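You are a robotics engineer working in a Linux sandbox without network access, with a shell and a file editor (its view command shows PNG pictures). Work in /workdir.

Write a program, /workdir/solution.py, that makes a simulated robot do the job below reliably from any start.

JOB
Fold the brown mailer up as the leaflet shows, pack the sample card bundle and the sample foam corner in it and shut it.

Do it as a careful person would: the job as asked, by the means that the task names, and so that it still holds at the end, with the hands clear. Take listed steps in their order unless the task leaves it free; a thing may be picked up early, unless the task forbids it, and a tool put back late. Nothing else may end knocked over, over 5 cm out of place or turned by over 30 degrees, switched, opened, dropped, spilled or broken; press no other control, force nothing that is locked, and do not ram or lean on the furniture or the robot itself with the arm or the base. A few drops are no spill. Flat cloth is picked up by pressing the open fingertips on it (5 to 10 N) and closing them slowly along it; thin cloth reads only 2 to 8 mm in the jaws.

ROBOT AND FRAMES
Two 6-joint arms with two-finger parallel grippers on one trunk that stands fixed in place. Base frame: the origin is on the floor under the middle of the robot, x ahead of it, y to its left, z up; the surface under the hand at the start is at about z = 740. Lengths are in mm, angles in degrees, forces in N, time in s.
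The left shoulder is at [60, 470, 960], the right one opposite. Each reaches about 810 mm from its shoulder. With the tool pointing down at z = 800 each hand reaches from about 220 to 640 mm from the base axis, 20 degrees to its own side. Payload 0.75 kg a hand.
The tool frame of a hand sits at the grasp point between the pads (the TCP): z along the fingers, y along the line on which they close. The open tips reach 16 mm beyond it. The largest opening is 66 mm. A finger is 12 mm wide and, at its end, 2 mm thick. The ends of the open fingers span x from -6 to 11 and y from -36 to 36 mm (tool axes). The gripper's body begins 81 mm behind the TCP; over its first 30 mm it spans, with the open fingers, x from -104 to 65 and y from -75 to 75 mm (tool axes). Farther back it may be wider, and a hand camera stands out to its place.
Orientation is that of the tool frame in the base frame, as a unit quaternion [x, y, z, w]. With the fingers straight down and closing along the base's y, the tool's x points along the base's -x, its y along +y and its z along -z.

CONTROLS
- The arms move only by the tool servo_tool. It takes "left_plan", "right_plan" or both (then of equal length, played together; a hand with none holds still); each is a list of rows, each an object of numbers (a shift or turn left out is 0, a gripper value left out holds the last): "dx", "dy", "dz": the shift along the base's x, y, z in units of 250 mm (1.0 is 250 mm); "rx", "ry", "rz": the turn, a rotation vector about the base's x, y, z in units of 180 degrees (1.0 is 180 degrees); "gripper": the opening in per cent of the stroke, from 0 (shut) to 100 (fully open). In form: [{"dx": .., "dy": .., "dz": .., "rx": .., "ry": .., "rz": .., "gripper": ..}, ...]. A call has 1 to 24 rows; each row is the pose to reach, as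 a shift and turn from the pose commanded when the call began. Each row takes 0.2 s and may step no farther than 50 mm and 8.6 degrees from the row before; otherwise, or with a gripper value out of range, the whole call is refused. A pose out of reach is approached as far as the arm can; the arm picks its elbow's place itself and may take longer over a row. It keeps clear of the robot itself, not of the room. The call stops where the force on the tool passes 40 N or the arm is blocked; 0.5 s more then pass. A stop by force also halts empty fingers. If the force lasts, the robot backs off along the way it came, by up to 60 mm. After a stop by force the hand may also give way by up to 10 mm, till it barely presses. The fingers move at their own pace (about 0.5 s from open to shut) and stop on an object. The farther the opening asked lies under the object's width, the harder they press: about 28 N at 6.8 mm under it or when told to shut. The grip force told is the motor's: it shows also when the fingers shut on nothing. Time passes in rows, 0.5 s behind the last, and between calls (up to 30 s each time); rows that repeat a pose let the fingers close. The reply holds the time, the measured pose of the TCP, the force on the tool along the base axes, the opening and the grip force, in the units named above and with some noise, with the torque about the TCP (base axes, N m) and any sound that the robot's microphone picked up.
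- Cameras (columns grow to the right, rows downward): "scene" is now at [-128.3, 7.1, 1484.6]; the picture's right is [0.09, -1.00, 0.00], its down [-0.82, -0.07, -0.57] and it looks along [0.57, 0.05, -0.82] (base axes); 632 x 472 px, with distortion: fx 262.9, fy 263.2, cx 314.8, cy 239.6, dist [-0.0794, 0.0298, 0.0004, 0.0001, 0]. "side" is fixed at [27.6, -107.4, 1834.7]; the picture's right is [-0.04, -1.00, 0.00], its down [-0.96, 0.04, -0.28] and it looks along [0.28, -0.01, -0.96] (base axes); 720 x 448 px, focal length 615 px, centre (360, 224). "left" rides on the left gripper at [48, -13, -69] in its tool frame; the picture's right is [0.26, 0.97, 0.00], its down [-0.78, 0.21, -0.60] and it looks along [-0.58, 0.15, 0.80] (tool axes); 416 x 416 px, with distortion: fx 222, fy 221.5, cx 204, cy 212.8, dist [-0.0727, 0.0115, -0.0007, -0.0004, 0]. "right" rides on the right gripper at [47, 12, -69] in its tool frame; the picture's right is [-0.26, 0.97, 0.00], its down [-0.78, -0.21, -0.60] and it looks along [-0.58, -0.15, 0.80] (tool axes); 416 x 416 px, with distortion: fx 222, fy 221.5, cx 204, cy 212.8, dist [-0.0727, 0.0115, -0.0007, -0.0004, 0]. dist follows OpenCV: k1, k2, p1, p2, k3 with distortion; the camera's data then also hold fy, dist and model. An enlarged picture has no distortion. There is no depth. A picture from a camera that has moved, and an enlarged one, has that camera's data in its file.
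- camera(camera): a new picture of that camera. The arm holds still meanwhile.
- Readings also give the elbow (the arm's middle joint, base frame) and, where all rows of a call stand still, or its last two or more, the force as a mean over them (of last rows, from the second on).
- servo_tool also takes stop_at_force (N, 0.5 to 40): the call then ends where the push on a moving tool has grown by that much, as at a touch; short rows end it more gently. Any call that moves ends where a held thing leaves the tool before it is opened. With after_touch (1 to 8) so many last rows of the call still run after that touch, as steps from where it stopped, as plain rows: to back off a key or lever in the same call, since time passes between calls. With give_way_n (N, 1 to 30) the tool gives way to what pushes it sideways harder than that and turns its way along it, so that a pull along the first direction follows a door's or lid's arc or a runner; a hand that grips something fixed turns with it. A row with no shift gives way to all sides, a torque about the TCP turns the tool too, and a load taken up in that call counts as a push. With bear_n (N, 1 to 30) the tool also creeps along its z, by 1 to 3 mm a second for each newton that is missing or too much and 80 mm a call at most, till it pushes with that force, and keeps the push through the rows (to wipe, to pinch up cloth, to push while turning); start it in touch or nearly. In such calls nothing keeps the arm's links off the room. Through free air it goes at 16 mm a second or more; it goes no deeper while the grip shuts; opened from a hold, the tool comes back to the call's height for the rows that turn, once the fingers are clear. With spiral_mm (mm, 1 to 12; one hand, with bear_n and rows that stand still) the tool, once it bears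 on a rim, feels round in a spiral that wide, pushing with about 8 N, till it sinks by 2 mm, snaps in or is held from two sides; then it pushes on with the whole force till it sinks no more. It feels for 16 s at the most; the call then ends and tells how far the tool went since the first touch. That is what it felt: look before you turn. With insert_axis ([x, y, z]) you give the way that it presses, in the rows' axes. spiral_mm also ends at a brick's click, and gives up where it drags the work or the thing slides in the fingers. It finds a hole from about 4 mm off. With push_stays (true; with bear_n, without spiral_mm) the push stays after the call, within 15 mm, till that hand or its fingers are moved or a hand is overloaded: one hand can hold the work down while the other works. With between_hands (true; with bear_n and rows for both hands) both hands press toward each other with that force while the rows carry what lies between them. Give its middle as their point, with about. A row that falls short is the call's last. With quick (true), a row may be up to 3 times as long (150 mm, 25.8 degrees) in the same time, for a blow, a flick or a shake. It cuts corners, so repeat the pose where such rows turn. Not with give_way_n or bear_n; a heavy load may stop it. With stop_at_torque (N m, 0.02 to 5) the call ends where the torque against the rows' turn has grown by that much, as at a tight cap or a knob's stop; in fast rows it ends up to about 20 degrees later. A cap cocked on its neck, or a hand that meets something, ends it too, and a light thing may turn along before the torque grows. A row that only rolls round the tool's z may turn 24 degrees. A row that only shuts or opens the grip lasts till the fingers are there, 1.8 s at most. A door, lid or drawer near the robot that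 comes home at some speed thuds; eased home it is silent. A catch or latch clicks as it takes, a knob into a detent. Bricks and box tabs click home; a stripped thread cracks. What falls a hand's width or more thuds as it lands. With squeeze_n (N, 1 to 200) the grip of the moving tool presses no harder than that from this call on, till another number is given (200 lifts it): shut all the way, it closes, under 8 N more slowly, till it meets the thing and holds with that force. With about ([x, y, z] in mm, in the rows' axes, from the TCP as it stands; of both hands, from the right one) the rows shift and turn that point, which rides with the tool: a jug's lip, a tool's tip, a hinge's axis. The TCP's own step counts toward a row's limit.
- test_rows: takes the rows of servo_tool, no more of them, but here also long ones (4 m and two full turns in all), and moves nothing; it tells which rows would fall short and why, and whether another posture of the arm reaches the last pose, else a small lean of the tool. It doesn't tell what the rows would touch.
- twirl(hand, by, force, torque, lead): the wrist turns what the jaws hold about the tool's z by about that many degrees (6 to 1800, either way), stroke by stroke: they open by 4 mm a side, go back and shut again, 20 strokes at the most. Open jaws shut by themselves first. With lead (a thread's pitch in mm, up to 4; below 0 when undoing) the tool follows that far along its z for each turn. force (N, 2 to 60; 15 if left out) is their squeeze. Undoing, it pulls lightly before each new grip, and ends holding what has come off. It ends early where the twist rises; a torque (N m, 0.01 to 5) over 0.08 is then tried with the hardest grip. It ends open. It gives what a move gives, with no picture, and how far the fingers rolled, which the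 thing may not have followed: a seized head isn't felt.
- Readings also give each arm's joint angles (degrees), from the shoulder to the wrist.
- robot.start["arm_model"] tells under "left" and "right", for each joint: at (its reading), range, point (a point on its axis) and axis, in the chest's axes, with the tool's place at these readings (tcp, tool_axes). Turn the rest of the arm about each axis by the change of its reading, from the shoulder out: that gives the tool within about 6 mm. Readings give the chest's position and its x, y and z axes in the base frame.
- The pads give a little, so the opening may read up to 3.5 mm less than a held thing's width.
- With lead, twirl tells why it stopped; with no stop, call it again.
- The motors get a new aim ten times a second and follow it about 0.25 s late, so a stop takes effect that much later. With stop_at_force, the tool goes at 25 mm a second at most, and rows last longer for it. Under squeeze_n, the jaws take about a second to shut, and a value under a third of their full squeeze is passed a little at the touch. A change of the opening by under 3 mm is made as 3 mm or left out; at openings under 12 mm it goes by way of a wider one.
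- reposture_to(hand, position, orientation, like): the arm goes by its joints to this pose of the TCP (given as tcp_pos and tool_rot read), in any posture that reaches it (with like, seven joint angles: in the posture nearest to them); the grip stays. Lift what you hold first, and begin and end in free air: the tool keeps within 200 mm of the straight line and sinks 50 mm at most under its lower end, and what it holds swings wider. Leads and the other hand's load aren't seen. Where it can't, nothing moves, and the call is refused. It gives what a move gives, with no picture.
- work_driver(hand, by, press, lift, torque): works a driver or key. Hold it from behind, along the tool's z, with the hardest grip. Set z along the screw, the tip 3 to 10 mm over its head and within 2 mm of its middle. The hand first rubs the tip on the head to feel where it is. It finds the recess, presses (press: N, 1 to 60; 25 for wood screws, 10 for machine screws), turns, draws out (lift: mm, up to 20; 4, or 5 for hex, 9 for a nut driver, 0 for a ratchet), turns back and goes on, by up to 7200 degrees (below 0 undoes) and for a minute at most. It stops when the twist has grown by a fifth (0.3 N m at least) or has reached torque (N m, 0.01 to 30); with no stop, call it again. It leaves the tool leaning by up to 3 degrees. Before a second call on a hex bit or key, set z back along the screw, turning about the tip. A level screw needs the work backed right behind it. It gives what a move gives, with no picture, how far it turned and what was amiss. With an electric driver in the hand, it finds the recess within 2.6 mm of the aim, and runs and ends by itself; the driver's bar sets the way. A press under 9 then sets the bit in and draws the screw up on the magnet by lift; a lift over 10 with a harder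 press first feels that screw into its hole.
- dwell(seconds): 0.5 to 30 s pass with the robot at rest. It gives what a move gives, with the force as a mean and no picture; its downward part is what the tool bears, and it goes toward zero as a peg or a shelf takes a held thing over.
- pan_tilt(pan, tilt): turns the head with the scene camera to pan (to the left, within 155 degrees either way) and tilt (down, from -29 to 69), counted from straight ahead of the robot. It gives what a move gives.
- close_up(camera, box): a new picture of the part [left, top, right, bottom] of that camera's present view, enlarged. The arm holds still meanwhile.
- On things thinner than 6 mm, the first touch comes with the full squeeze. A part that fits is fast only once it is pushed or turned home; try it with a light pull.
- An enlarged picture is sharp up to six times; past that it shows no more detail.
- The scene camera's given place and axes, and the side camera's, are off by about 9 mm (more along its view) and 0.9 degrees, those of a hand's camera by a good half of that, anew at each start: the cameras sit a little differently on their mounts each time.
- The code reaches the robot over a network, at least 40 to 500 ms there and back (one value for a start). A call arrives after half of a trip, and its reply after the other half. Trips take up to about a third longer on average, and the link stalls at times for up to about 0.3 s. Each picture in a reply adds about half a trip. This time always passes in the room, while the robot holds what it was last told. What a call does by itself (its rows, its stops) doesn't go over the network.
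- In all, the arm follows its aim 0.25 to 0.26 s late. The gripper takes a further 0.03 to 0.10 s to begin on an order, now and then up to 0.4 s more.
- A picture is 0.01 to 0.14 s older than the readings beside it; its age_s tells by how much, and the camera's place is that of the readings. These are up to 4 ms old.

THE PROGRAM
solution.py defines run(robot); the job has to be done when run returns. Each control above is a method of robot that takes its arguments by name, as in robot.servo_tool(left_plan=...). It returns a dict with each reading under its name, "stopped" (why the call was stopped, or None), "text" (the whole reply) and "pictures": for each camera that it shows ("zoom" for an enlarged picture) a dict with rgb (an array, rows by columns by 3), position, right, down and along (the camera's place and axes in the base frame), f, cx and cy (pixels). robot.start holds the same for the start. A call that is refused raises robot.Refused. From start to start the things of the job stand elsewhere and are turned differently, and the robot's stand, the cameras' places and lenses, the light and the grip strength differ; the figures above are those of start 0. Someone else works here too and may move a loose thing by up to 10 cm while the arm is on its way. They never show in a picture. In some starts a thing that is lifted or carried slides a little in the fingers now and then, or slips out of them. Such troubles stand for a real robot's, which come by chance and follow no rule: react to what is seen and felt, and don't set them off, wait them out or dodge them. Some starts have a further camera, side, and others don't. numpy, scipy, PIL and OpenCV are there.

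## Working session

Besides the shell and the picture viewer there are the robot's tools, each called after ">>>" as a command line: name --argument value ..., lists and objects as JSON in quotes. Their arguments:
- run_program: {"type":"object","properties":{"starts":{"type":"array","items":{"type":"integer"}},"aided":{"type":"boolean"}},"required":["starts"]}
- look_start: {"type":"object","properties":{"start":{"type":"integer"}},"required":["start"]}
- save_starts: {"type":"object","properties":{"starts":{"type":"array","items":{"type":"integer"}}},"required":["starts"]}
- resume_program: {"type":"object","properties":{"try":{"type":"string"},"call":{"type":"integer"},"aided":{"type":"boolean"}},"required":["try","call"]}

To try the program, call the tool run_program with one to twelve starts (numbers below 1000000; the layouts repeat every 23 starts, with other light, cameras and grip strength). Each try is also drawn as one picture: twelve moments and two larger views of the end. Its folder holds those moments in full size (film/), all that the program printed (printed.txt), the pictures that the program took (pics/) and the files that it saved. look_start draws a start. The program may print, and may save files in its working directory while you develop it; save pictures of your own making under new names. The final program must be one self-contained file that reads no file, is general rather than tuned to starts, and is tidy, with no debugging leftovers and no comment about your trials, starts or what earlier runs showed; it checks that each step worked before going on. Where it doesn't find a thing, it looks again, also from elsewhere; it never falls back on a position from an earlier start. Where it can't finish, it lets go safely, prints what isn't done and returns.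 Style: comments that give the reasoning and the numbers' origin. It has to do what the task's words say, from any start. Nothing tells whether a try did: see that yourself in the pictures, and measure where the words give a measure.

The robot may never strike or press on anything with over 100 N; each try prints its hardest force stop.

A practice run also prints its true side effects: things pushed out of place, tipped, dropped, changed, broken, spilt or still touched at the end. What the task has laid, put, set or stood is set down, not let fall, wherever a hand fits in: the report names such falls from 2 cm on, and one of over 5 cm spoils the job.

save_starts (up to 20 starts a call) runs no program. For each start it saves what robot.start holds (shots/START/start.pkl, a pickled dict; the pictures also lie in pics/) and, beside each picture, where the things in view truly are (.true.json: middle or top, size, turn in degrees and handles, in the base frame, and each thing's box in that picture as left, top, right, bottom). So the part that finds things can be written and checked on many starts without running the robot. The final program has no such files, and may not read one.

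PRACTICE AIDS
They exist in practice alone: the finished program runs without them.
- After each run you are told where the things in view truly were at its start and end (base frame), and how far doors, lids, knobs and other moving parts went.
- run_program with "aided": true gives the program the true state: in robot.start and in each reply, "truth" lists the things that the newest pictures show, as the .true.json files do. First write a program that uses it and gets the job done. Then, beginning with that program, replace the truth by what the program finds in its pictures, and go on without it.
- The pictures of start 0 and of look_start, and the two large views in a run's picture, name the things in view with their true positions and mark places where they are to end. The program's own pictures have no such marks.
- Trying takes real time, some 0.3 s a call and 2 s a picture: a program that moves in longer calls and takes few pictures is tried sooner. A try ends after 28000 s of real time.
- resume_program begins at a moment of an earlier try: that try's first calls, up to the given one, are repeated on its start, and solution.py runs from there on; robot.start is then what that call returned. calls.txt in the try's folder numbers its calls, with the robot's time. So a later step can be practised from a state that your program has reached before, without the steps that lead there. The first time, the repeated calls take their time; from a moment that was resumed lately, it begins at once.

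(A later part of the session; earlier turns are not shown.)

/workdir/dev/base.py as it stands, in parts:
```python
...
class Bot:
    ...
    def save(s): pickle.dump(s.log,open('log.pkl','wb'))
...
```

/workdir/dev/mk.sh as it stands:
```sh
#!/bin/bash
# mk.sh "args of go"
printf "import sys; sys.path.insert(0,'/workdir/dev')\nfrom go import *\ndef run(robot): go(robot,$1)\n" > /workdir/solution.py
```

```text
truly, parts that move: brown mailer left back ear turns from 90 (shut) to 0 (open) degrees: 0 at the start, -1.7 to 155.4 on the way, 89.5 at the end; brown mailer left outer wall turns from 90 (shut) to 0 (open) degrees: -0 at the start, -0 to 90.5 on the way, 89.6 at the end; brown mailer left wall top turns from 90 (shut) to 0 (open) degrees: 0 at the start, -0.5 to 95 on the way, 93.9 at the end; brown mailer left inner wall turns from 90 (shut) to 0 (open) degrees: 0 at the start, 0 to 134.2 on the way, 85.5 at the end; brown mailer right front ear turns from 90 (shut) to 0 (open) degrees: -0 at the start, -55 to 167.8 on the way, 89.5 at the end; brown mailer front wall turns from 90 (shut) to 0 (open) degrees: 0 at the start, 0 to 155.5 on the way, 89.4 at the end; brown mailer left lid wing turns from 90 (shut) to 0 (open) degrees: 0 at the start, -14.2 to 172 on the way, 103.2 at the end; brown mailer back wall turns from 90 (shut) to 0 (open) degrees: -0 at the start, -0.2 to 120.1 on the way, 89.2 at the end
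The mailer is folded, packed and shut.

start 398: the program ran to its end; ended at 1483 s after 711 calls; force stops 1, the hardest at 40 N; side effects: none; picture: runs/120_start398/film.png
truly, at the start (base frame, mm): brown mailer middle [323.0, 23.0, 741.0], turned -92.0 degrees; sample card bundle middle [466.0, 232.0, 748.0], turned 36.0 degrees; brown mailer inside top [327.0, 23.0, 743.0], turned -92.0 degrees; sample foam corner middle [463.0, -242.0, 748.0], turned -61.0 degrees; brown mailer left wall top middle [329.0, 183.0, 741.0], turned to 0.0 degrees (shut 90.0, open 0.0); brown mailer left inner wall middle [330.0, 217.0, 741.0], turned to 0.0 degrees (shut 90.0, open 0.0); brown mailer left outer wall middle [327.0, 148.0, 741.0], turned to -0.0 degrees (shut 90.0, open 0.0); brown mailer left back ear middle [413.0, 135.0, 741.0], turned to 0.0 degrees (shut 90.0, open 0.0); brown mailer right inner wall middle [315.0, -171.0, 741.0], turned to 0.0 degrees (shut 90.0, open 0.0); brown mailer right wall top middle [316.0, -137.0, 741.0], turned to 0.0 degrees (shut 90.0, open 0.0); brown mailer right back ear middle [405.0, -95.0, 741.0], turned to 0.0 degrees (shut 90.0, open 0.0); brown mailer right outer wall middle [318.0, -102.0, 741.0], turned to -0.0 degrees (shut 90.0, open 0.0); brown mailer left front ear middle [240.0, 141.0, 741.0], turned to -0.0 degrees (shut 90.0, open 0.0); brown mailer left lid wing middle [501.0, 122.0, 741.0], turned to 0.0 degrees (shut 90.0, open 0.0); brown mailer right lid wing middle [493.0, -89.0, 741.0], turned to 0.0 degrees (shut 90.0, open 0.0); brown mailer back wall middle [411.0, 20.0, 741.0], turned to -0.0 degrees (shut 90.0, open 0.0)
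truly, at the end (base frame, mm): brown mailer middle [353.0, 11.0, 741.0], turned -92.0 degrees; sample card bundle middle [357.0, 48.0, 751.0], turned -93.0 degrees; brown mailer inside top [357.0, 11.0, 743.0], turned -92.0 degrees; sample foam corner middle [345.0, -15.0, 751.0], turned -91.0 degrees; brown mailer left wall top middle [356.0, 101.0, 804.0], turned to 93.7 degrees (shut 90.0, open 0.0); brown mailer left front ear middle [324.0, 103.0, 772.0], turned to 89.5 degrees (shut 90.0, open 0.0); brown mailer left outer wall middle [356.0, 105.0, 773.0], turned to 89.6 degrees (shut 90.0, open 0.0); brown mailer right wall top middle [350.0, -79.0, 804.0], turned to 94.1 degrees (shut 90.0, open 0.0); brown mailer left inner wall middle [356.0, 98.0, 773.0], turned to 85.6 degrees (shut 90.0, open 0.0); brown mailer left back ear middle [387.0, 100.0, 771.0], turned to 89.5 degrees (shut 90.0, open 0.0); brown mailer left lid wing middle [357.0, 88.0, 780.0], turned to 103.3 degrees (shut 90.0, open 0.0); brown mailer right outer wall middle [349.0, -82.0, 773.0], turned to 89.6 degrees (shut 90.0, open 0.0); brown mailer right front ear middle [318.0, -78.0, 772.0], turned to 89.5 degrees (shut 90.0, open 0.0); brown mailer right inner wall middle [350.0, -75.0, 773.0], turned to 85.3 degrees (shut 90.0, open 0.0); brown mailer right back ear middle [380.0, -80.0, 771.0], turned to 89.5 degrees (shut 90.0, open 0.0); brown mailer right lid wing middle [351.0, -69.0, 779.0], turned to 94.7 degrees (shut 90.0, open 0.0)
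truly, parts that move: brown mailer left wall top turns from 90 (shut) to 0 (open) degrees: 0 at the start, -0.8 to 95 on the way, 93.7 at the end; brown mailer left inner wall turns from 90 (shut) to 0 (open) degrees: 0 at the start, 0 to 136.3 on the way, 85.6 at the end; brown mailer left outer wall turns from 90 (shut) to 0 (open) degrees: -0 at the start, -0.1 to 90.5 on the way, 89.6 at the end; brown mailer left back ear turns from 90 (shut) to 0 (open) degrees: 0 at the start, -1.9 to 155.7 on the way, 89.5 at the end; brown mailer right inner wall turns from 90 (shut) to 0 (open) degrees: 0 at the start, 0 to 130.1 on the way, 85.3 at the end; brown mailer right wall top turns from 90 (shut) to 0 (open) degrees: 0 at the start, -1.5 to 95 on the way, 94.1 at the end; brown mailer right back ear turns from 90 (shut) to 0 (open) degrees: 0 at the start, -2.9 to 156.9 on the way, 89.5 at the end; brown mailer right outer wall turns from 90 (shut) to 0 (open) degrees: -0 at the start, -0.1 to 90.5 on the way, 89.6 at the end
The mailer is folded, packed and shut.
```

```bash
cd /workdir; ls runs/120_start405 runs/120_start405/film; ls runs/120_start405/pics | wc -l; tail -150 runs/120_start405/calls.txt | cut -c1-200
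```

```text
runs/120_start405:
calls.txt
film
film.png
pics
printed.txt
solution.py

runs/120_start405/film:
00_0s.png
01_41s.png
02_74s.png
03_125s.png
04_197s.png
05_275s.png
06_426s.png
07_557s.png
08_686s.png
09_822s.png
10_867s.png
11_1052s.png
202
388 715.9 s servo_tool
389 718.1 s servo_tool
390 720.4 s servo_tool
391 722.3 s servo_tool
392 723.7 s servo_tool
393 725.1 s servo_tool
394 726.3 s servo_tool
395 728.9 s servo_tool
396 729.0 s close_up
397 734.9 s servo_tool
398 735.7 s servo_tool
399 736.9 s servo_tool
400 739.5 s servo_tool
401 739.6 s close_up
402 745.2 s servo_tool
403 746.8 s servo_tool
404 747.8 s servo_tool
405 750.2 s servo_tool
406 752.2 s servo_tool
407 753.8 s servo_tool
408 755.8 s servo_tool
409 757.8 s servo_tool
410 759.2 s servo_tool
411 761.0 s servo_tool
412 762.2 s servo_tool
413 767.9 s servo_tool
414 770.4 s servo_tool
415 770.5 s close_up
416 771.5 s close_up
417 778.4 s servo_tool
418 780.8 s servo_tool
419 782.4 s servo_tool
420 783.8 s servo_tool
421 786.1 s servo_tool
422 791.6 s servo_tool
423 794.2 s servo_tool
424 795.4 s servo_tool
425 800.8 s servo_tool
426 803.8 s servo_tool
427 805.9 s servo_tool
428 808.4 s servo_tool
429 810.0 s servo_tool
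430 811.3 s servo_tool
431 812.3 s servo_tool
432 813.5 s servo_tool
433 819.1 s servo_tool
434 821.3 s servo_tool
435 821.4 s close_up
436 821.6 s camera
437 822.0 s close_up
438 822.2 s camera
439 822.5 s close_up
440 822.8 s camera
441 823.9 s close_up
442 824.9 s close_up
443 825.9 s close_up
444 826.9 s close_up
445 834.2 s servo_tool
446 836.8 s servo_tool
447 838.4 s servo_tool
448 839.8 s servo_tool
449 841.8 s servo_tool
450 847.3 s servo_tool
451 849.9 s servo_tool
452 851.2 s servo_tool
453 856.7 s servo_tool
454 860.7 s servo_tool
455 862.7 s servo_tool
456 865.1 s servo_tool
457 866.7 s servo_tool
458 867.9 s servo_tool
459 868.9 s servo_tool
460 870.1 s servo_tool
461 875.7 s servo_tool
462 877.7 s servo_tool
463 877.8 s close_up
464 878.8 s close_up
465 879.9 s close_up
466 881.0 s close_up
467 882.1 s close_up
468 889.5 s servo_tool
469 891.9 s servo_tool
470 893.5 s servo_tool
471 894.9 s servo_tool
472 896.9 s servo_tool
473 902.4 s servo_tool
474 905.2 s servo_tool
475 906.6 s servo_tool
476 912.1 s servo_tool
477 916.9 s servo_tool
478 918.9 s servo_tool
479 921.3 s servo_tool
480 922.9 s servo_tool
481 924.2 s servo_tool
482 925.2 s servo_tool
483 926.4 s servo_tool
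484 932.0 s servo_tool
485 934.0 s servo_tool
486 934.1 s close_up
487 935.0 s close_up
488 936.0 s close_up
489 937.0 s close_up
490 937.9 s close_up
491 945.3 s servo_tool
492 947.7 s servo_tool
493 949.2 s servo_tool
494 950.6 s servo_tool
495 952.6 s servo_tool
496 958.3 s servo_tool
497 961.1 s servo_tool
498 962.5 s servo_tool
499 968.0 s servo_tool
500 972.8 s servo_tool
501 974.8 s servo_tool
502 977.2 s servo_tool
503 978.8 s servo_tool
504 980.0 s servo_tool
505 981.0 s servo_tool
506 982.3 s servo_tool
507 987.9 s servo_tool
508 989.9 s servo_tool
509 990.0 s close_up
510 991.1 s close_up
511 991.9 s close_up
512 992.8 s close_up
513 993.7 s close_up
514 1000.9 s servo_tool
515 1003.3 s servo_tool
516 1004.9 s servo_tool
517 1006.3 s servo_tool
518 1008.4 s servo_tool
519 1013.9 s servo_tool
520 1016.7 s servo_tool
521 1018.1 s servo_tool
522 1023.6 s servo_tool
523 1028.4 s servo_tool
524 1030.4 s servo_tool
525 1032.8 s servo_tool
526 1034.4 s servo_tool
527 1035.6 s servo_tool
528 1036.6 s servo_tool
529 1037.8 s servo_tool
530 1043.3 s servo_tool
531 1045.3 s servo_tool
532 1045.4 s close_up
533 1046.3 s close_up
534 1047.3 s close_up
535 1048.3 s close_up
536 1049.2 s close_up
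537 1051.7 s servo_tool
```

View /workdir/runs/120_start405/film.png

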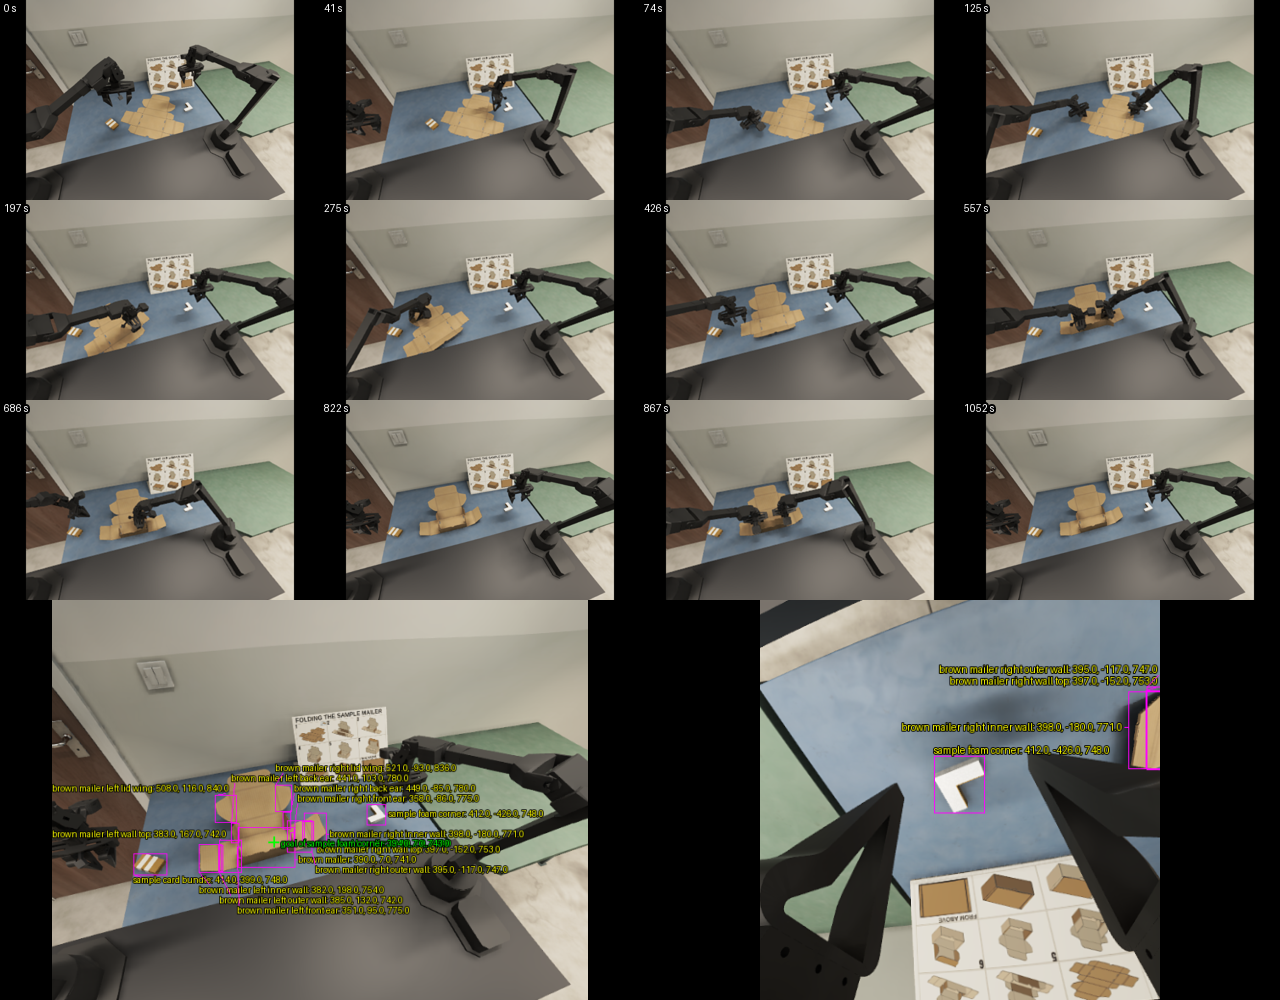

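```bash
cd /workdir; cat src/h_fold.py
```

```text
# ---------------------------------------------------------------- folding
def flank(hand):
    """The hand leaning so far outward that the finger's flank, not its end, bears on a double wall."""
    return aim([-1.3 * SIDE[hand], 0.1, -1], [0, -1, 0])


def lid_spot(hand, lid, flap, reach):
    """The place on the outside of the flap (reach > 0) or of the lid (reach < 0), counted from their crease.

    The lid is 109.5 mm long and hinges on the upright back wall, 64.4 mm above the table.
    """
    a, b = np.radians([lid, lid + flap * (reach > 0)])
    return np.array([SIDE[hand] * 15, HALF_Y - 109.5 * np.sin(a) - reach * np.sin(b) + BOARD / 2 * np.cos(b),
                     64.4 + 109.5 * np.cos(a) + reach * np.cos(b) + BOARD / 2 * np.sin(b)])


class Folder(Hands):
    """The single folding moves. Each begins and ends in free air unless it says that it holds something."""

    def handles(self, goal):
        """For each hand a spot and an orientation to slide the mailer by: easy here and at the goal, and far apart."""
        folds, ends, options = self.mailer.folds, (self.mailer, goal), []
        for hand, s in SIDE.items():
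            # A spot will do as long as the creases named with it are still flat.
            spots = ((30, 15, []), (70, 15, [f'{hand} front ear', f'{hand} back ear']),
                     (125, -15, [f'{hand} outer']), (125, 35, [f'{hand} outer']),
                     (195, 0, [f'{hand} outer', f'{hand} inner']),
                     (115, 85, ['back']), (60, 88, ['back']), (55, 170, ['back']))
            leaning = [aim([0.1, 0.45 * s, -1], camera) for camera in ([0, -s, 0], [-1, 0, 0])]
            choices = [((s * x, y, 5), R) for x, y, creases in spots
                       if all(abs(folds[name]) < 8 for name in creases) for R in leaning]
            if self.mailer.rolled(hand):
                choices = [((s * 75, -24, 65), self.mailer.axes @ flank(hand))]
            options.append([(self.comfort(hand, [self.handle_way(m, *choice, -10) for m in ends], ends), choice)
                            for choice in choices])

        def merit(pair):
            """The hands need 120 mm between them, and the farther apart they are, the better they turn the mailer."""
            (left_margin, left), (right_margin, right) = pair
            apart = min((m.world(left[0]) - m.world(right[0]))[1] for m in ends)
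            margins = np.array([left_margin, right_margin, (apart - 120) / 2])
            return (np.minimum(margins, 10) + 2 * np.minimum(margins, 0)).sum() + 0.04 * min(apart, 260)

        return [choice for _, choice in max(itertools.product(*options), key=merit)]

    def handle_way(self, mailer, spot, R, lift=0, push=(0, 0, 0)):
        """A hand on a double wall turns with the mailer; a fingertip on a flat panel need not."""
        if spot[2] > 5:
            R = yawed(mailer.yaw - self.mailer.yaw) @ R
        return Way(mailer.world(spot) + lift * UP - R @ TIP, R, 0, push)

    def drag(self, goal):
        """Slides the mailer toward a place with both hands, turning it by 40 degrees at most, and looks at it."""
        start = self.mailer
        goal = start.toward(goal, min(1, 40 / max(abs(wrap(goal.yaw - start.yaw)), 1)))
        handles = dict(zip(HANDS, self.handles(goal)))
        self.say('drag', *[h[0] for h in handles.values()])

        def at(hand, mailer, lift=0, push=(0, 0, 0)):
            return self.handle_way(mailer, *handles[hand], lift, push)

        self.swing(**{hand: at(hand, start, 105) for hand in HANDS})
        self.move({hand: [at(hand, start, 11)] for hand in HANDS})
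        for hand in HANDS:
            self.press(hand, at(hand, start, 0, -13 * UP))
        along = {hand: at(hand, goal).p - at(hand, start).p for hand in HANDS}
        parts = np.linspace(0, 1, 2 + int(max(map(np.linalg.norm, along.values())) / 9))[1:]
        # The soft arms are led by the 3 N that the sliding takes under a push of 13 N.
        push = {hand: 3 * way / max(np.linalg.norm(way), 15) - 13 * UP for hand, way in along.items()}
        self.move({hand: [at(hand, start.toward(goal, part), 0, push[hand]) for part in parts] for hand in HANDS},
                  free=False)
        for hand in HANDS:
            self.shift(hand, 15 * UP, step=6, free=False)
        self.move({hand: [at(hand, goal, 105)] for hand in HANDS})
        self.rest(*HANDS)
        self.mailer = goal
        self.look()

    def place(self, goal, within=12):
        """Slides the mailer until it is near a place; after a pull that fell short, the next one aims beyond it."""
        target = goal
        for _ in range(6):
            now = self.mailer
            if now.off(goal) < within:
                return
            if now.off(goal) < 20 and now.off(target) < 20:
                target = Mailer(goal.x + (target.x - now.x) / 2, goal.y + (target.y - now.y) / 2, goal.yaw)
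            self.drag(target)
        if self.mailer.off(goal) > 2 * within:
            raise Failed('the mailer could not be slid into place')

    def grip_at(self, crease, outward, camera):
        """Makes poses with one fingertip at a crease, or inset from it, and the hand tilted up from the other."""
        crease, outward = np.array([*crease, 4.0]), np.array([*outward, 0.0])

        def grip(tilt, opening, width=None, inset=0, lift=0, force=0):
            R = rot(np.cross(outward, UP), tilt) @ aim(-UP, camera)
            tip = finger(R, -outward, width or opening)
            return self.way(crease - inset * outward + lift * UP, R, opening, tip, -force * UP)

        return grip

    def land(self, hand, grip, inset, force, clear=0.8):
        """Stands the inner fingertip on its spot with the outer one clear degrees off the table; returns that tilt.

        The board is 3 mm thick, which is 2.6 degrees across the open hand, so the level is found by touch.
        """
        arm = self.arm[hand]
        inward = self.mailer.axes.T @ (grip(0, OPEN, inset=1).p - grip(0, OPEN).p)
        spot = self.mailer.local(grip(0, OPEN, inset=inset).p + grip(0, OPEN).R @ TIP) + OPEN / 2 * inward

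        def tips():
            return [self.where(hand, finger(arm.pose()[1], self.mailer.axes @ inward * s, OPEN)) for s in (1, -1)]

        # The probing is done 4 mm farther out, where the outer finger is sure to find the table.
        self.swing(**{hand: grip(-2, OPEN, inset=inset - 4, lift=100)})
        self.settle(hand, grip(2, OPEN, inset=inset - 4, lift=12))
        self.press(hand, grip(2, OPEN, inset=inset - 4, force=14))
        board = tips()[0]
        self.touch(hand, grip(-6, OPEN, inset=inset - 4, force=9))
        wanted = np.clip(np.degrees((tips()[1][2] - board[2]) / OPEN) + clear, -2.8, -1)
        level, miss = wanted, (spot - board) @ inward - 4
        for _ in range(4):
            arm.trim = arm.trim + self.mailer.axes @ inward * miss
            self.touch(hand, grip(level + 1, OPEN, inset=inset, lift=8))
            self.press(hand, grip(level, OPEN, inset=inset, force=force))
            inner, outer = tips()
            miss, tilt = (spot - inner) @ inward, np.degrees((outer[2] - inner[2]) / OPEN)
            self.say('landed', inner - spot, tilt, wanted, arm.force)
            if tilt > wanted + 1.4:                  # the outer finger stands on the board's edge
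                spot, miss = spot - 1.5 * inward, miss - 1.5
                continue
            level += wanted - tilt
            if abs(miss) < 1.8:                      # the jaws are 3 mm wider than the panel
                break
        return level

    def first_lift(self, hand, grip, span, tilt, force=21):
        """Tilts a flat panel up: one fingertip stands on its crease, the other takes its free edge, span mm away.

        Only the friction of the inner fingertip holds against the squeeze, so that is limited to 0.6 of the push.
        """
        while tilt > 25 and self.comfort(hand, [grip(tilt + 3, OPEN)]) == -np.inf:
            tilt -= 3
        level, shut = self.land(hand, grip, 1, force), span - 14
        self.touch(hand, *[grip(level, shut, (OPEN + span) / 2, inset=1, force=force)] * 2,
                   steady=True, squeeze_n=0.6 * force)
        held = self.arm[hand].width
        self.say('bitten', held, self.reply[hand + '_grip_force'], self.arm[hand].force)
        if held > span - 11:                         # else the jaws have slid over the edge
            self.touch(hand, grip(tilt, shut, held, force=0.75 * force), turn=6)
            self.say('tilted', self.arm[hand].width, self.reply[hand + '_grip_force'], self.arm[hand].force)
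            # Leaning by over 40 degrees, a fingertip catches in the board and would carry it off.
            self.touch(hand, grip(25, shut, held, force=12), turn=6)
        self.shift(hand, 0 * UP, OPEN, free=False, squeeze_n=200)
        self.shift(hand, 10 * UP, free=False)
        self.go(hand, grip(25, OPEN, lift=110))

    def hook_lid(self):
        """One finger slides under the lifted wing and raises the lid far enough for the hand to get behind it."""
        def at(X, angle, lean=44, lift=0):
            # The tip keeps to the lower half of the gap under the wing; on the table it would jam.
            height = lift + (BOARD / 2 if angle else 0.25 * min(self.mailer.folds['left wing'], 22))
            a = np.radians(angle)
            R = rot([1, 0, 0], 0.4 * angle) @ aim([np.tan(np.radians(lean)), 0, -1], [0, 1, 0])
            # The wing is widest 122 mm from the back wall's crease, about which the whole lid turns.
            point = [X, HALF_Y + 122 * np.cos(a), height + 122 * np.sin(a)]
            return self.way(point, R, 40, finger(R, [-1, 0, 0], 40))

        self.swing(left=at(-200, 0, lift=95))
        self.go('left', at(-160, 0, lift=10))
        self.touch('left', at(-150, 0), at(-108, 0), step=9)
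        self.note('under')
        self.touch('left', at(-98, 8, 48), at(-92, 20, 55), at(-90, 35, 60), at(-90, 57, 60), step=9)
        self.note('hooked')
        self.touch('left', at(-92, 32, 60), at(-125, 12, 52), step=14)
        self.go('left', at(-190, 14, 52), at(-220, 14, 52, 70))

    def fold_back(self):
        """The shut fingers go under the raised lid from the side and push the back wall over to 128 degrees.

        They slide down the lid onto the wall itself as it rises, or the lid's own crease would give instead.
        """
        def at(angle, radius, toward_wrist, X=-56, force=0):
            a = np.radians(angle)
            point = [X, HALF_Y + radius * np.cos(a), BOARD / 2 + radius * np.sin(a)]
            push = force * np.array([0, -np.sin(a), np.cos(a)])
            return self.way(point, aim(-np.array(toward_wrist), -UP), 0, push=push)

        # The hand lies as flat as its body allows, to pass between the table and the lid.
        low, flat, steep = (-0.75, 0.38, 0.55), (-0.85, 0.45, 0.28), (-0.65, 0.55, 0.52)
        self.swing(left=at(29, 220, low, -150))
        self.go('left', at(8, 190, low, -115))
        self.touch('left', at(8.3, 177, low, -66), step=10)
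        self.note('in')
        self.touch('left', at(20, 172, flat), at(33, 150, flat), at(45, 110, flat, force=1), at(58, 82, flat, force=1),
                   at(70, 68, flat, -50, 2), step=12)
        self.note('70')
        self.touch('left', at(85, 55, steep, -25, 3), at(100, 52, steep, -5, 4), at(114, 50, steep, 0, 6),
                   at(128, 50, steep, 0, 10))
        self.note('over')
        self.touch('left', at(110, 51, steep, 0), at(85, 55, steep, -20), at(52, 60, steep), step=12)
        self.go('left', at(45, 150, steep, -200))

    def raise_front(self, hand):
        """Shuts the hand over the lifted wall, whose edge rides up the outer finger; True if it did."""
        grip = self.grip_at((SIDE[hand] * 48, -HALF_Y), (0, -1), [SIDE[hand], 0, 0])
        self.swing(**{hand: grip(-1, OPEN, inset=3, lift=110)})
        self.settle(hand, grip(-1, OPEN, inset=3, lift=45))
        self.press(hand, grip(-1, OPEN, inset=3, force=10))
        self.touch(hand, *[grip(-1, opening, inset=3, force=10) for opening in (58, 50, 40, 30, 20, 12)])
        self.note('shut %.0f' % self.reply[hand + '_grip_force'])
        stood = self.arm[hand].width < 25
        if stood:
            self.touch(hand, grip(15, 12, inset=3, force=10))
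        self.touch(hand, grip(0, 60, inset=6, lift=8), step=10)
        self.go(hand, grip(0, 60, inset=6, lift=100))
        return stood

    def overfold_front(self, hand):
        """The shut fingertips lead the front wall over to 154 degrees, from where it springs back to nearly upright."""
        s = SIDE[hand]
        R = aim([-0.1 * s, 0.28, -1], [s, 0, 0])

        def at(angle, radius=50, force=0):
            a = np.radians(angle)
            point = [35 * s, -HALF_Y - radius * np.cos(a), BOARD / 2 + radius * np.sin(a)]
            return self.way(point, R, 0, push=force * np.array([0, np.sin(a), np.cos(a)]))

        self.swing(**{hand: at(60, 140)})
        self.go(hand, at(50, 100), at(29, 64))
        self.touch(hand, at(33, 54), at(45, 42, 1), at(70, 42, 1), at(100, 47, 3), at(130, force=5), step=8)
        self.note('130')
        self.touch(hand, at(143, force=13), at(154, force=24), step=3)
        self.note('152')
        self.touch(hand, at(140), at(110), at(80), at(60), step=14)
        self.go(hand, at(70, 140))

    def sweep_front_ear(self, hand):
        """Leads the ear past a right angle with one finger's inner face, low down, or the wall would fold instead."""
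        s = SIDE[hand]

        def at(angle, radius=40, z=10, opening=34):
            a, roll = np.radians([angle, np.clip(angle, -30, 90)])
            ahead = np.array([-s * np.sin(roll), np.cos(roll), 0])
            lean = np.interp(angle, [45, 95, 115], [0.14, 0, -0.15])
            R = aim([0, lean, -1], [s * np.cos(roll), np.sin(roll), 0])
            point = [s * (90 + radius * np.cos(a)), radius * np.sin(a) - HALF_Y, z]
            return self.way(point, R, opening, finger(R, -ahead, opening))

        # The ear hangs outward by up to 50 degrees, so the finger comes down beyond that.
        self.swing(**{hand: at(-62, 42, 110, 50)})
        self.go(hand, at(-62, 42, 14, 50), step=20)
        self.touch(hand, *[at(angle) for angle in (-30, 0, 30, 60, 90, 112)], step=7, turn=7)
        self.note('112')
        self.touch(hand, at(90), at(65), at(42), step=12, turn=8)
        self.go(hand, at(42, 40, 85))

    def pinch_front_ear(self, hand):
        """One finger takes the ear on round while the other backs the wall, which would keep any outward bend."""
        s = SIDE[hand]
        R = aim([-0.2 * s, 0, -1], [s, 0, 0])

        def at(angle, radius, behind, z=34):
            a = np.radians(angle)
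            opening = radius * np.sin(a) + behind
            point = [s * (90 + radius * np.cos(a)), radius * np.sin(a) - HALF_Y, z]
            return self.way(point, R, opening, finger(R, [0, 1, 0], opening))

        # The wall leans out by up to 19 mm at its top; the finger keeps clear of that until it is behind the wall.
< truncated lines 271-281 >
...p=10)
        self.go(hand, at(55, 40, 14, 130))

    def fold_front_ear(self, hand):
        self.sweep_front_ear(hand)
        self.pinch_front_ear(hand)

    def fold_back_ear(self, hand):
        """The shut fingertips get under the ear of the leaning back wall and lead it round to 150 degrees."""
        s, ear = SIDE[hand], f'{hand} back ear'

        def at(angle, radius=42, up=18, lift=0):
            # Close to the wall's foot, a push has little leverage to fold the wall instead.
            point = self.mailer.but({ear: angle}).on(ear, s * (90 + radius), HALF_Y + up)
            late = np.interp(angle, [90, 160], [0, 1])
            return self.way(point + lift * UP, aim([-s * (0.8 - 0.45 * late), 0.12 * late, -1], [s, 0, 0]), 0)

        def beside(X, Y, z):
            return self.way([s * X, Y, z], aim([-s * 0.8, 0, -1], [s, 0, 0]), 0)

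        self.swing(**{hand: beside(230, 92, 110)})
        self.go(hand, beside(175, 92, 14))
        self.touch(hand, beside(134, 90, 10), step=10)
        self.touch(hand, *[at(angle, 44, 12) for angle in (0, 25, 50)])
        self.note('50')
        self.touch(hand, *[at(angle) for angle in (75, 100, 125)])
        self.note('125')
        self.touch(hand, at(150))
        self.note('150')
        self.touch(hand, at(115), at(90), at(60, 50), step=12, turn=8)
        self.go(hand, at(45, 75, lift=85))

    def clamp_ear(self, hand):
        """Grips a back ear and holds it down on the base: that stands the back wall upright and pins the mailer."""
        s, ear = SIDE[hand], f'{hand} back ear'
        now = self.mailer.folds['back']

        def at(wall, opening, lift=0, force=0):
            point = self.mailer.but({'back': wall, ear: 90}).on(ear, s * 123, HALF_Y + 22)
            R = aim([0, np.interp(wall, [55, 90], [0.05, 0.27]), -1], [0, 1, 0])      # leaning away from the lid
            return self.way(point + lift * UP, R, opening, push=-force * UP)

        self.swing(**{hand: at(now, 50, 90)})
        self.go(hand, at(now, 50), step=20)
        self.touch(hand, *[at(now, 0)] * 3, steady=True)
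        self.note('gripped')
        self.touch(hand, *[at(wall, 0, force=force) for wall, force in zip(np.linspace(now, 92, 4)[1:], (4, 8, 20))])
        self.note('clamped')

    def raise_side(self, hand):
        """One finger slides in under the lifted inner wall and raises the outer wall to 76 degrees.

        The hand leans outward, so that the finger goes in like a wedge.
        """
        s = SIDE[hand]
        R = aim([-s * np.tan(np.radians(44)), 0.08, -1], [0, 1, 0])

        def at(radius, angle, opening=OPEN):
            a = np.radians(angle)
            point = [s * (HALF_X + radius * np.cos(a)), 0, radius * np.sin(a)]
            return self.way(point, R, opening, finger(R, [s, 0, 0], opening))

        # From the outer wall's crease it is 63 mm to its other edge and 132 mm to the inner wall's free edge.
        self.swing(**{hand: at(175, 31, 40)})
        self.go(hand, at(145, 8, 40))
        self.touch(hand, at(138, 2, 40), at(79, 3, 40), step=9)
        self.note('under')
        for part in ((at(70, 15, 40), at(58, 28, 46)), (at(52, 45, 60),), (at(52, 62), at(54, 76))):
            self.touch(hand, *part)
            self.note('raised')
        self.touch(hand, at(60, 50), at(110, 28), step=14)
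        self.go(hand, at(175, 36), at(205, 46))

    def roll_side(self, hand):
        """Rolls a raised side wall over the ears with the open hand, and ends holding the double wall squeezed.

        The inner finger leads the inner wall in and down, while the outer one follows behind the outer wall.
        """
        s = SIDE[hand]

        def at(u, z, lean, opening, force=0):
            """The inner fingertip u mm out from the middle; the finished wall is 65 mm high, its middle at u = 90."""
            R = aim([-s * np.tan(np.radians(lean)), 0.22, -1], [0, 1, 0])
            return self.way([s * u, 10, z], R, opening, finger(R, [-s, 0, 0], opening), -force * UP)

        if self.mailer.folds[f'{hand} top'] < 20:
            u, _, z = np.abs(self.mailer.on(f'{hand} inner', s * 225.4, 0))      # the free edge
            start = max(u + 14, 200), min(z - 18, 76), 1
            over = (160, 85, 3), (107, 92, 7), (90, 88, 15), (74, 81, 24)
        else:
            # A wall that has sprung back lies like a roof; the outer finger has to pass under its ridge.
            start, over = (105, 82, 24), ((88, 77, 25), (74, 76, 25))
        self.swing(**{hand: at(200, 170, 1, OPEN)})
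        self.go(hand, at(*start, OPEN))
        # The outer finger stands the outer wall upright first, or the inner wall would come down on top of an ear.
        self.touch(hand, *[at(*place, OPEN) for place in over], at(62, 75, 25, OPEN), at(61, 74, 25, 52),
                   at(60, 74, 25, 41), step=5, turn=3)
        self.note('roll 74')
        self.touch(hand, at(60, 62, 15, 39), at(61, 51, 8, 37), step=5, turn=3)
        self.note('roll 61')
        self.touch(hand, at(66, 46, 5, 32), at(74, 45, 2, 24), at(80, 46, 0, 17), at(86, 47, 0, 6, 2),
                   *[at(89, 47, 0, 0, 5)] * 3, step=5, turn=3)
        self.note('roll 89')

    def seat_side(self, hand):
        """While one hand squeezes the double wall, the other presses its ridge down until the tabs click.

        The jaws creep shut on three boards, 9 mm. If they stay wider, an ear is caught and pressing would only crush
        it; if they shut further, the wall has been missed.
        """
        s, other = SIDE[hand], OTHER[hand]
        for _ in range(6):
            if self.arm[hand].width > 3 * BOARD:
                self.take(self.robot.dwell(seconds=1))
        if not 5 < self.arm[hand].width < 14:
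            return
        middle = self.where(hand)
        # The other hand lies nearly level and reaches across from the front, under the first one's body.
        lean, turn = np.radians([70, 35])
        fingers = [s * np.sin(lean) * np.cos(turn), np.sin(lean) * np.sin(turn), -np.cos(lean)]
        R = rot(fingers, 12 * s) @ aim(fingers, -UP)

        def at(back, lift, force=0):
            return self.way([middle[0] + 7 * s, middle[1] - 48, 75 + lift] - back * R[:, 2], R, 0, push=-force * UP)

        self.reposture(other, at(120, 30).p, at(120, 30).R, -1)
        self.go(other, at(50, 10), at(0, 9), step=20)
        self.note('over')
        clicks, self.patience = self.clicks, self.patience + 1
        self.press(other, at(0, 0, 8))
        self.touch(other, at(0, -1, 22))
        # The squeeze holds the wall and the ears by friction, so it is eased as the tabs go down into their slots.
        p, grip = self.arm[hand].pose(self.arm[hand].wanted)
        for squeeze in (9, 5, 3):
            self.touch(hand, *[Way(p, grip, 0, -7 * UP)] * 3, squeeze_n=squeeze)
        self.foot(hand, 'eased')
        self.touch(hand, *[Way(p, grip, 20)] * 3, squeeze_n=200)
        self.foot(hand, 'opened')
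        # The readings run some 6 N above the push, and the robot stops at 40 N.
        for force in (25, 28, 31, 34):
            if self.clicks > clicks or not self.touch(other, at(0, -2, force)):
                break
            self.foot(hand, 'pressed %d' % force)
        self.shift(other, 7 * UP, step=6, free=False)
        self.go(other, at(50, 6), at(120, 30))

    def hold_edge(self, hand, Y, force):
        """Bears on a double wall's outer edge with the flank lying flat, clear of the lid and its wings."""
        s = SIDE[hand]
        self.hold(hand, (s * 87, Y, 69), aim([-3.7 * s, 0, -1], [0, -1, 0]), force)

    def hold_wall(self, hand, Y, force):
        """Bears on a double wall with the finger's flank; its thin end would cut into the narrow top strip."""
        self.hold(hand, (SIDE[hand] * 75, Y, 65), flank(hand), force)

    def turn_wing(self, hand, to, rest):
        """Grips a wing by its faces, turns it about its crease and lets it back to rest; False if it was not there.

        A mere push on a wing that stands out sideways would fold the lid instead.
        """
        s, wing = SIDE[hand], f'{hand} wing'
        now, lid = self.mailer.folds[wing], self.mailer.folds['lid']

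        def at(angle, opening, lid=0, back=0):
            # The fingers lie in the wing's plane and lean out by 30 degrees, which keeps the hand off the flap.
            bent = self.mailer.but({wing: angle, 'lid': lid})
            tip, beside, above = (bent.on(wing, s * x, y) for x, y in ((108, 175), (137, 175), (126, 205)))
            R = aim(tip - above, beside - tip)
            return self.way(tip - back * R[:, 2], R, opening)

        self.swing(**{hand: at(now, 50, lid, 120)})
        self.go(hand, at(now, 50, lid), step=20)
        self.touch(hand, *[at(now, 0, lid)] * 3, steady=True)
        self.note('wing gripped')
        gripped = self.arm[hand].width > 1
        if gripped:
            parts = np.linspace(0, 1, 9)[1:]
            self.touch(hand, *[at(now + part * (to - now), 0, lid * (1 - part)) for part in parts], turn=6)
            self.note('wing turned')
            self.touch(hand, at(to, 24), at((to + rest) / 2, 34), at(rest, 44), turn=8)
            now, lid = rest, 0
        self.go(hand, at(now, 44, lid), at(now, 44, lid, 90), step=20)
        self.mailer = self.mailer.but({wing: now})
        return gripped

    def wing_way(self, hand, angle, radius, opening, out=0, lift=0):
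        """The front fingertip on a circle round the wing's crease, well above the wing's rounded lower edge."""
        s, a = SIDE[hand], np.radians(angle)
        R = aim([-1.8 * s, 0, -1], [s, 0, 0])
        point = [s * (82 + radius * np.cos(a) + out), HALF_Y - radius * np.sin(a), 108 + lift]
        return self.way(point, R, opening, finger(R, [0, -1, 0], opening))

    def pinch_wing(self, hand):
        """One finger takes the wing on round, the other stays behind the lid; True if they then hold the two flat."""
        at = functools.partial(self.wing_way, hand)
        self.swing(**{hand: at(40, 36, 48, 120, 75)})
        self.go(hand, at(40, 36, 48, 10), step=25)
        self.follow(hand, at(65, 35, 52), at(85, 35, 54))
        self.note('85')
        self.follow(hand, at(108, 36, 54), at(132, 37, 48))
        self.note('132')
        self.arm[hand].trim = self.arm[hand].trim / 2
        self.touch(hand, at(155, 37, 26), *[at(175, 37, 0)] * 3, step=9)
        self.shift(hand, 0 * UP, free=False)
        self.note('pinched')
        return 3.5 < self.arm[hand].width < 12       # two boards read 6 mm

    def release_wing(self, hand):
        """Opens the pinch along the wing's arc, so that the wing springs back gently, to just past a right angle."""
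        at = functools.partial(self.wing_way, hand)
        self.arm[hand].trim = np.zeros(3)
        self.touch(hand, at(172, 37, 12), at(150, 40, 32), at(120, 48, 60), at(85, 56, 66, 0, 8), step=14)
        self.go(hand, at(30, 110, 66, 0, 80))

    def lid_way(self, hand, point, lean, opening, front=True, force=0):
        """The front (or back) fingertip at a point; high up the hand leans toward its shoulder to stay in reach."""
        s = SIDE[hand]
        R = aim([-s * np.interp(point[2], [90, 160], [0.2, 0.6]), np.tan(np.radians(lean)), -1], [s, 0, 0])
        return self.way(point, R, opening, finger(R, [0, -1 if front else 1, 0], opening), -force * UP)

    def fold_flap(self, hand):
        """The shut fingertips lead the flap forward to 118 degrees; the other hand has to steady the lid."""
        def at(flap, reach=42, lean=0):
            return self.lid_way(hand, lid_spot(hand, 3, flap, reach), lean, 0)

        # The flap is 58 mm long, so the fingers pass over it at 75 mm.
        self.swing(**{hand: at(0, 85)})
        self.go(hand, at(-20, 75), at(-28, 46), step=25)
        self.follow(hand, *[at(flap) for flap in (0, 25, 50, 75)])
        self.note('75')
        self.follow(hand, at(97, 40, 5), at(118, 40, 12))
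        self.note('118')
        self.arm[hand].trim = np.zeros(3)
        self.touch(hand, at(90), at(60, 46), step=14)
        self.go(hand, at(45, 90))

    def open_lid(self, hand):
        """Pushes a lid that hangs half shut back upright, with the finger's flank under the flap's free edge."""
        def at(lid, clear=0):
            edge = lid_spot(hand, lid, self.mailer.folds['flap'], 58)
            return self.lid_way(hand, edge + [0, -2 - clear, -14], 35, 0)

        lid = self.mailer.folds['lid']
        start = at(lid, 22)
        self.swing(**{hand: Way(start.p + 95 * UP, start.R, 0)})
        self.go(hand, start, step=25)
        self.follow(hand, *[at(angle) for angle in np.linspace(lid, -9, 6)], step=12, give=10)
        self.note('opened')
        self.shift(hand, [0, -60, 0], step=15, free=False)
        self.shift(hand, [SIDE[hand] * 150, 0, 20])

    def shut_lid(self, hand):
        """The front finger bends the flap and leads the lid down; the back finger then cradles the lid against it.

        The flap's edge passes inside the front wall only if the flap is held at 112 degrees or more until the lid has
        come to 67 degrees. The other hand has to hold the box, and is taken away at the end.
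        """
        spot, at = functools.partial(lid_spot, hand), functools.partial(self.lid_way, hand)

        def cradle(lid, flap, reach, back):
            point = spot(lid, flap, reach)
            gap = spot(lid, flap, -back) - point
            return at(point, np.degrees(np.arctan2(gap[2], gap[1])), min(np.linalg.norm(gap), OPEN))

        lid, flap = self.mailer.folds['lid'], self.mailer.folds['flap']
        self.swing(**{hand: at(spot(lid, flap, 42) + 55 * UP, -5, 54)})
        self.go(hand, at(spot(lid, flap - 15, 48), -8, 54), step=25)
        self.follow(hand, at(spot(lid + 3, 85, 40), -10, 54), at(spot(lid + 2, 104, 40), -12, 49))
        self.note('0/104')
        self.follow(hand, cradle(lid + 4, 112, 39, 30), cradle(max(lid + 4, 22), 113, 38, 33))
        self.note('22/113')
        self.follow(hand, cradle(36, 115, 38, 40), cradle(50, 118, 38, 48))
        self.note('50/118')
        self.follow(hand, cradle(58, 118, 36, 48), cradle(67, 112, 28, 48))
        self.note('67/112')
        # The jaws open only little by little, so that the lid cannot spring up and let the flap out again.
        self.touch(hand, at(spot(72, 0, -44), 3, 50, False, 2), at(spot(80, 0, -40), -5, 56, False, 4))
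        self.note('80')
        self.touch(hand, at(spot(90, 0, -38), -5, OPEN, False, 11))
        self.note('90')
        # The other hand leaves first, outward, while this one keeps the box down.
        self.shift(OTHER[hand], [SIDE[hand] * -8, 0, 4], step=4, free=False)
        self.shift(OTHER[hand], [SIDE[hand] * -50, 0, 25], step=15)
        self.note('left')
        self.touch(hand, at(spot(90, 0, -38) + 25 * UP, -5, OPEN, False))
        self.go(hand, at(spot(90, 0, -38) + 110 * UP, -5, OPEN, False))
```

```bash
cd /workdir; ls runs/120_start405/pics | tail -110 | grep png | tr '\n' ' '; sed -n 340,400p runs/120_start405/calls.txt | tr '\n' ';'
```

```text
167_zoom.png 186_zoom.png 205_zoom.png 210_zoom.png 234_zoom.png 245_zoom.png 256_zoom.png 274_zoom.png 293_zoom.png 309_zoom.png 313_zoom.png 335_zoom.png 340_zoom.png 360_zoom.png 364_zoom.png 384_zoom.png 395_zoom.png 399_zoom.png 414_zoom.png 419_zoom.png 434_zoom.png 445_zoom.png 450_zoom.png 465_zoom.png 466_zoom.png 486_zoom.png 487_scene.png 488_zoom.png 489_scene.png 490_zoom.png 491_scene.png 492_zoom.png 493_zoom.png 494_zoom.png 495_zoom.png 515_zoom.png 516_zoom.png 517_zoom.png 518_zoom.png 519_zoom.png 539_zoom.png 540_zoom.png 541_zoom.png 542_zoom.png 543_zoom.png 563_zoom.png 564_zoom.png 565_zoom.png 566_zoom.png 567_zoom.png 587_zoom.png 588_zoom.png 589_zoom.png 590_zoom.png 591_zoom.png 340 614.8 s servo_tool;341 616.2 s servo_tool;342 618.4 s servo_tool;343 620.6 s servo_tool;344 623.1 s servo_tool;345 624.5 s servo_tool;346 625.9 s servo_tool;347 627.1 s servo_tool;348 629.5 s servo_tool;349 629.6 s close_up;350 634.1 s servo_tool;351 635.4 s servo_tool;352 638.0 s servo_tool;353 638.0 s close_up;354 643.7 s servo_tool;355 645.1 s servo_tool;356 646.3 s servo_tool;357 647.9 s servo_tool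;358 651.1 s servo_tool;359 654.1 s servo_tool;360 655.5 s servo_tool;361 657.7 s servo_tool;362 658.9 s servo_tool;363 660.5 s servo_tool;364 661.7 s servo_tool;365 667.2 s servo_tool;366 668.0 s servo_tool;367 668.1 s close_up;368 674.6 s servo_tool;369 676.2 s servo_tool;370 677.4 s servo_tool;371 679.8 s servo_tool;372 679.9 s close_up;373 685.5 s servo_tool;374 687.1 s servo_tool;375 688.3 s servo_tool;376 689.9 s servo_tool;377 693.1 s servo_tool;378 696.1 s servo_tool;379 697.8 s servo_tool;380 700.0 s servo_tool;381 701.2 s servo_tool;382 702.8 s servo_tool;383 703.9 s servo_tool;384 709.5 s servo_tool;385 711.3 s servo_tool;386 711.4 s close_up;387 714.7 s servo_tool;388 715.9 s servo_tool;389 718.1 s servo_tool;390 720.4 s servo_tool;391 722.3 s servo_tool;392 723.7 s servo_tool;393 725.1 s servo_tool;394 726.3 s servo_tool;395 728.9 s servo_tool;396 729.0 s close_up;397 734.9 s servo_tool;398 735.7 s servo_tool;399 736.9 s servo_tool;400 739.5 s servo_tool;
```

```bash
cd /workdir; python3 - <<'E'
from PIL import Image, ImageDraw
ns=[445,450,465,466,486,488,490,492,493,494,495,515,519,539,543,591]
W=400
ims=[]
for n in ns:
    im=Image.open('runs/120_start405/pics/%d_zoom.png'%n).convert('RGB'); im=im.resize((W,int(W*im.height/im.width))); ImageDraw.Draw(im).text((4,4),str(n),fill='red'); ims.append(im)
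H=ims[0].height
o=Image.new('RGB',(W*4,H*4))
for i,im in enumerate(ims): o.paste(im,(i%4*W,i//4*H))
o.save('/tmp/m405.png')
E
```

```text
(no output)
```

View /tmp/m405.png

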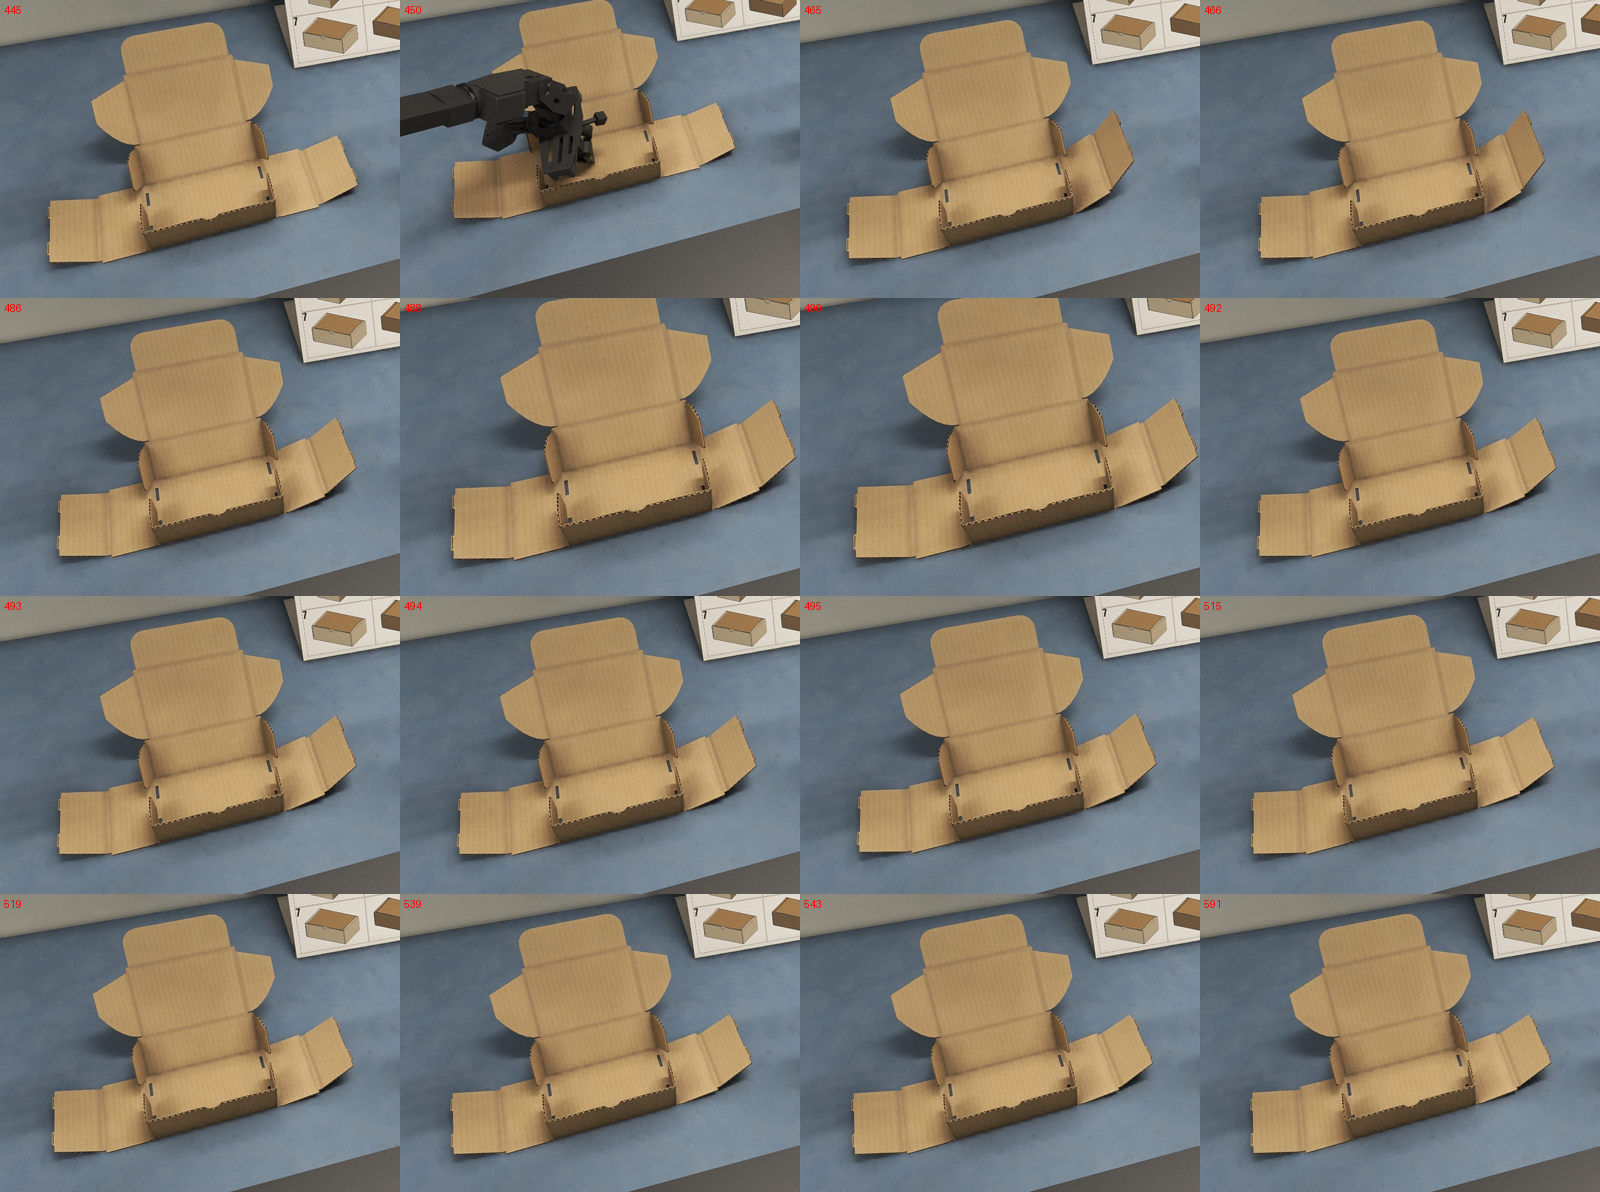

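```bash
cd /workdir; dev/mk.sh "cheat=False,last='right'"; cat solution.py; cat dev/n.sh
```

```text
import sys; sys.path.insert(0,'/workdir/dev')
from go import *
def run(robot): go(robot,cheat=False,last='right')
#!/bin/bash
# notes of the last run, or of run $1 (e.g. 109_start3); $2 = width
d=$(ls -d /workdir/runs/${1:-}* | tail -1); [ -d /workdir/runs/$1 -a -n "$1" ] && d=/workdir/runs/$1
sed 's/ (the readings are from after the stop)//; s/; the commanded pose is now the measured one//' $d/notes.txt | cut -c1-${2:-175}
```

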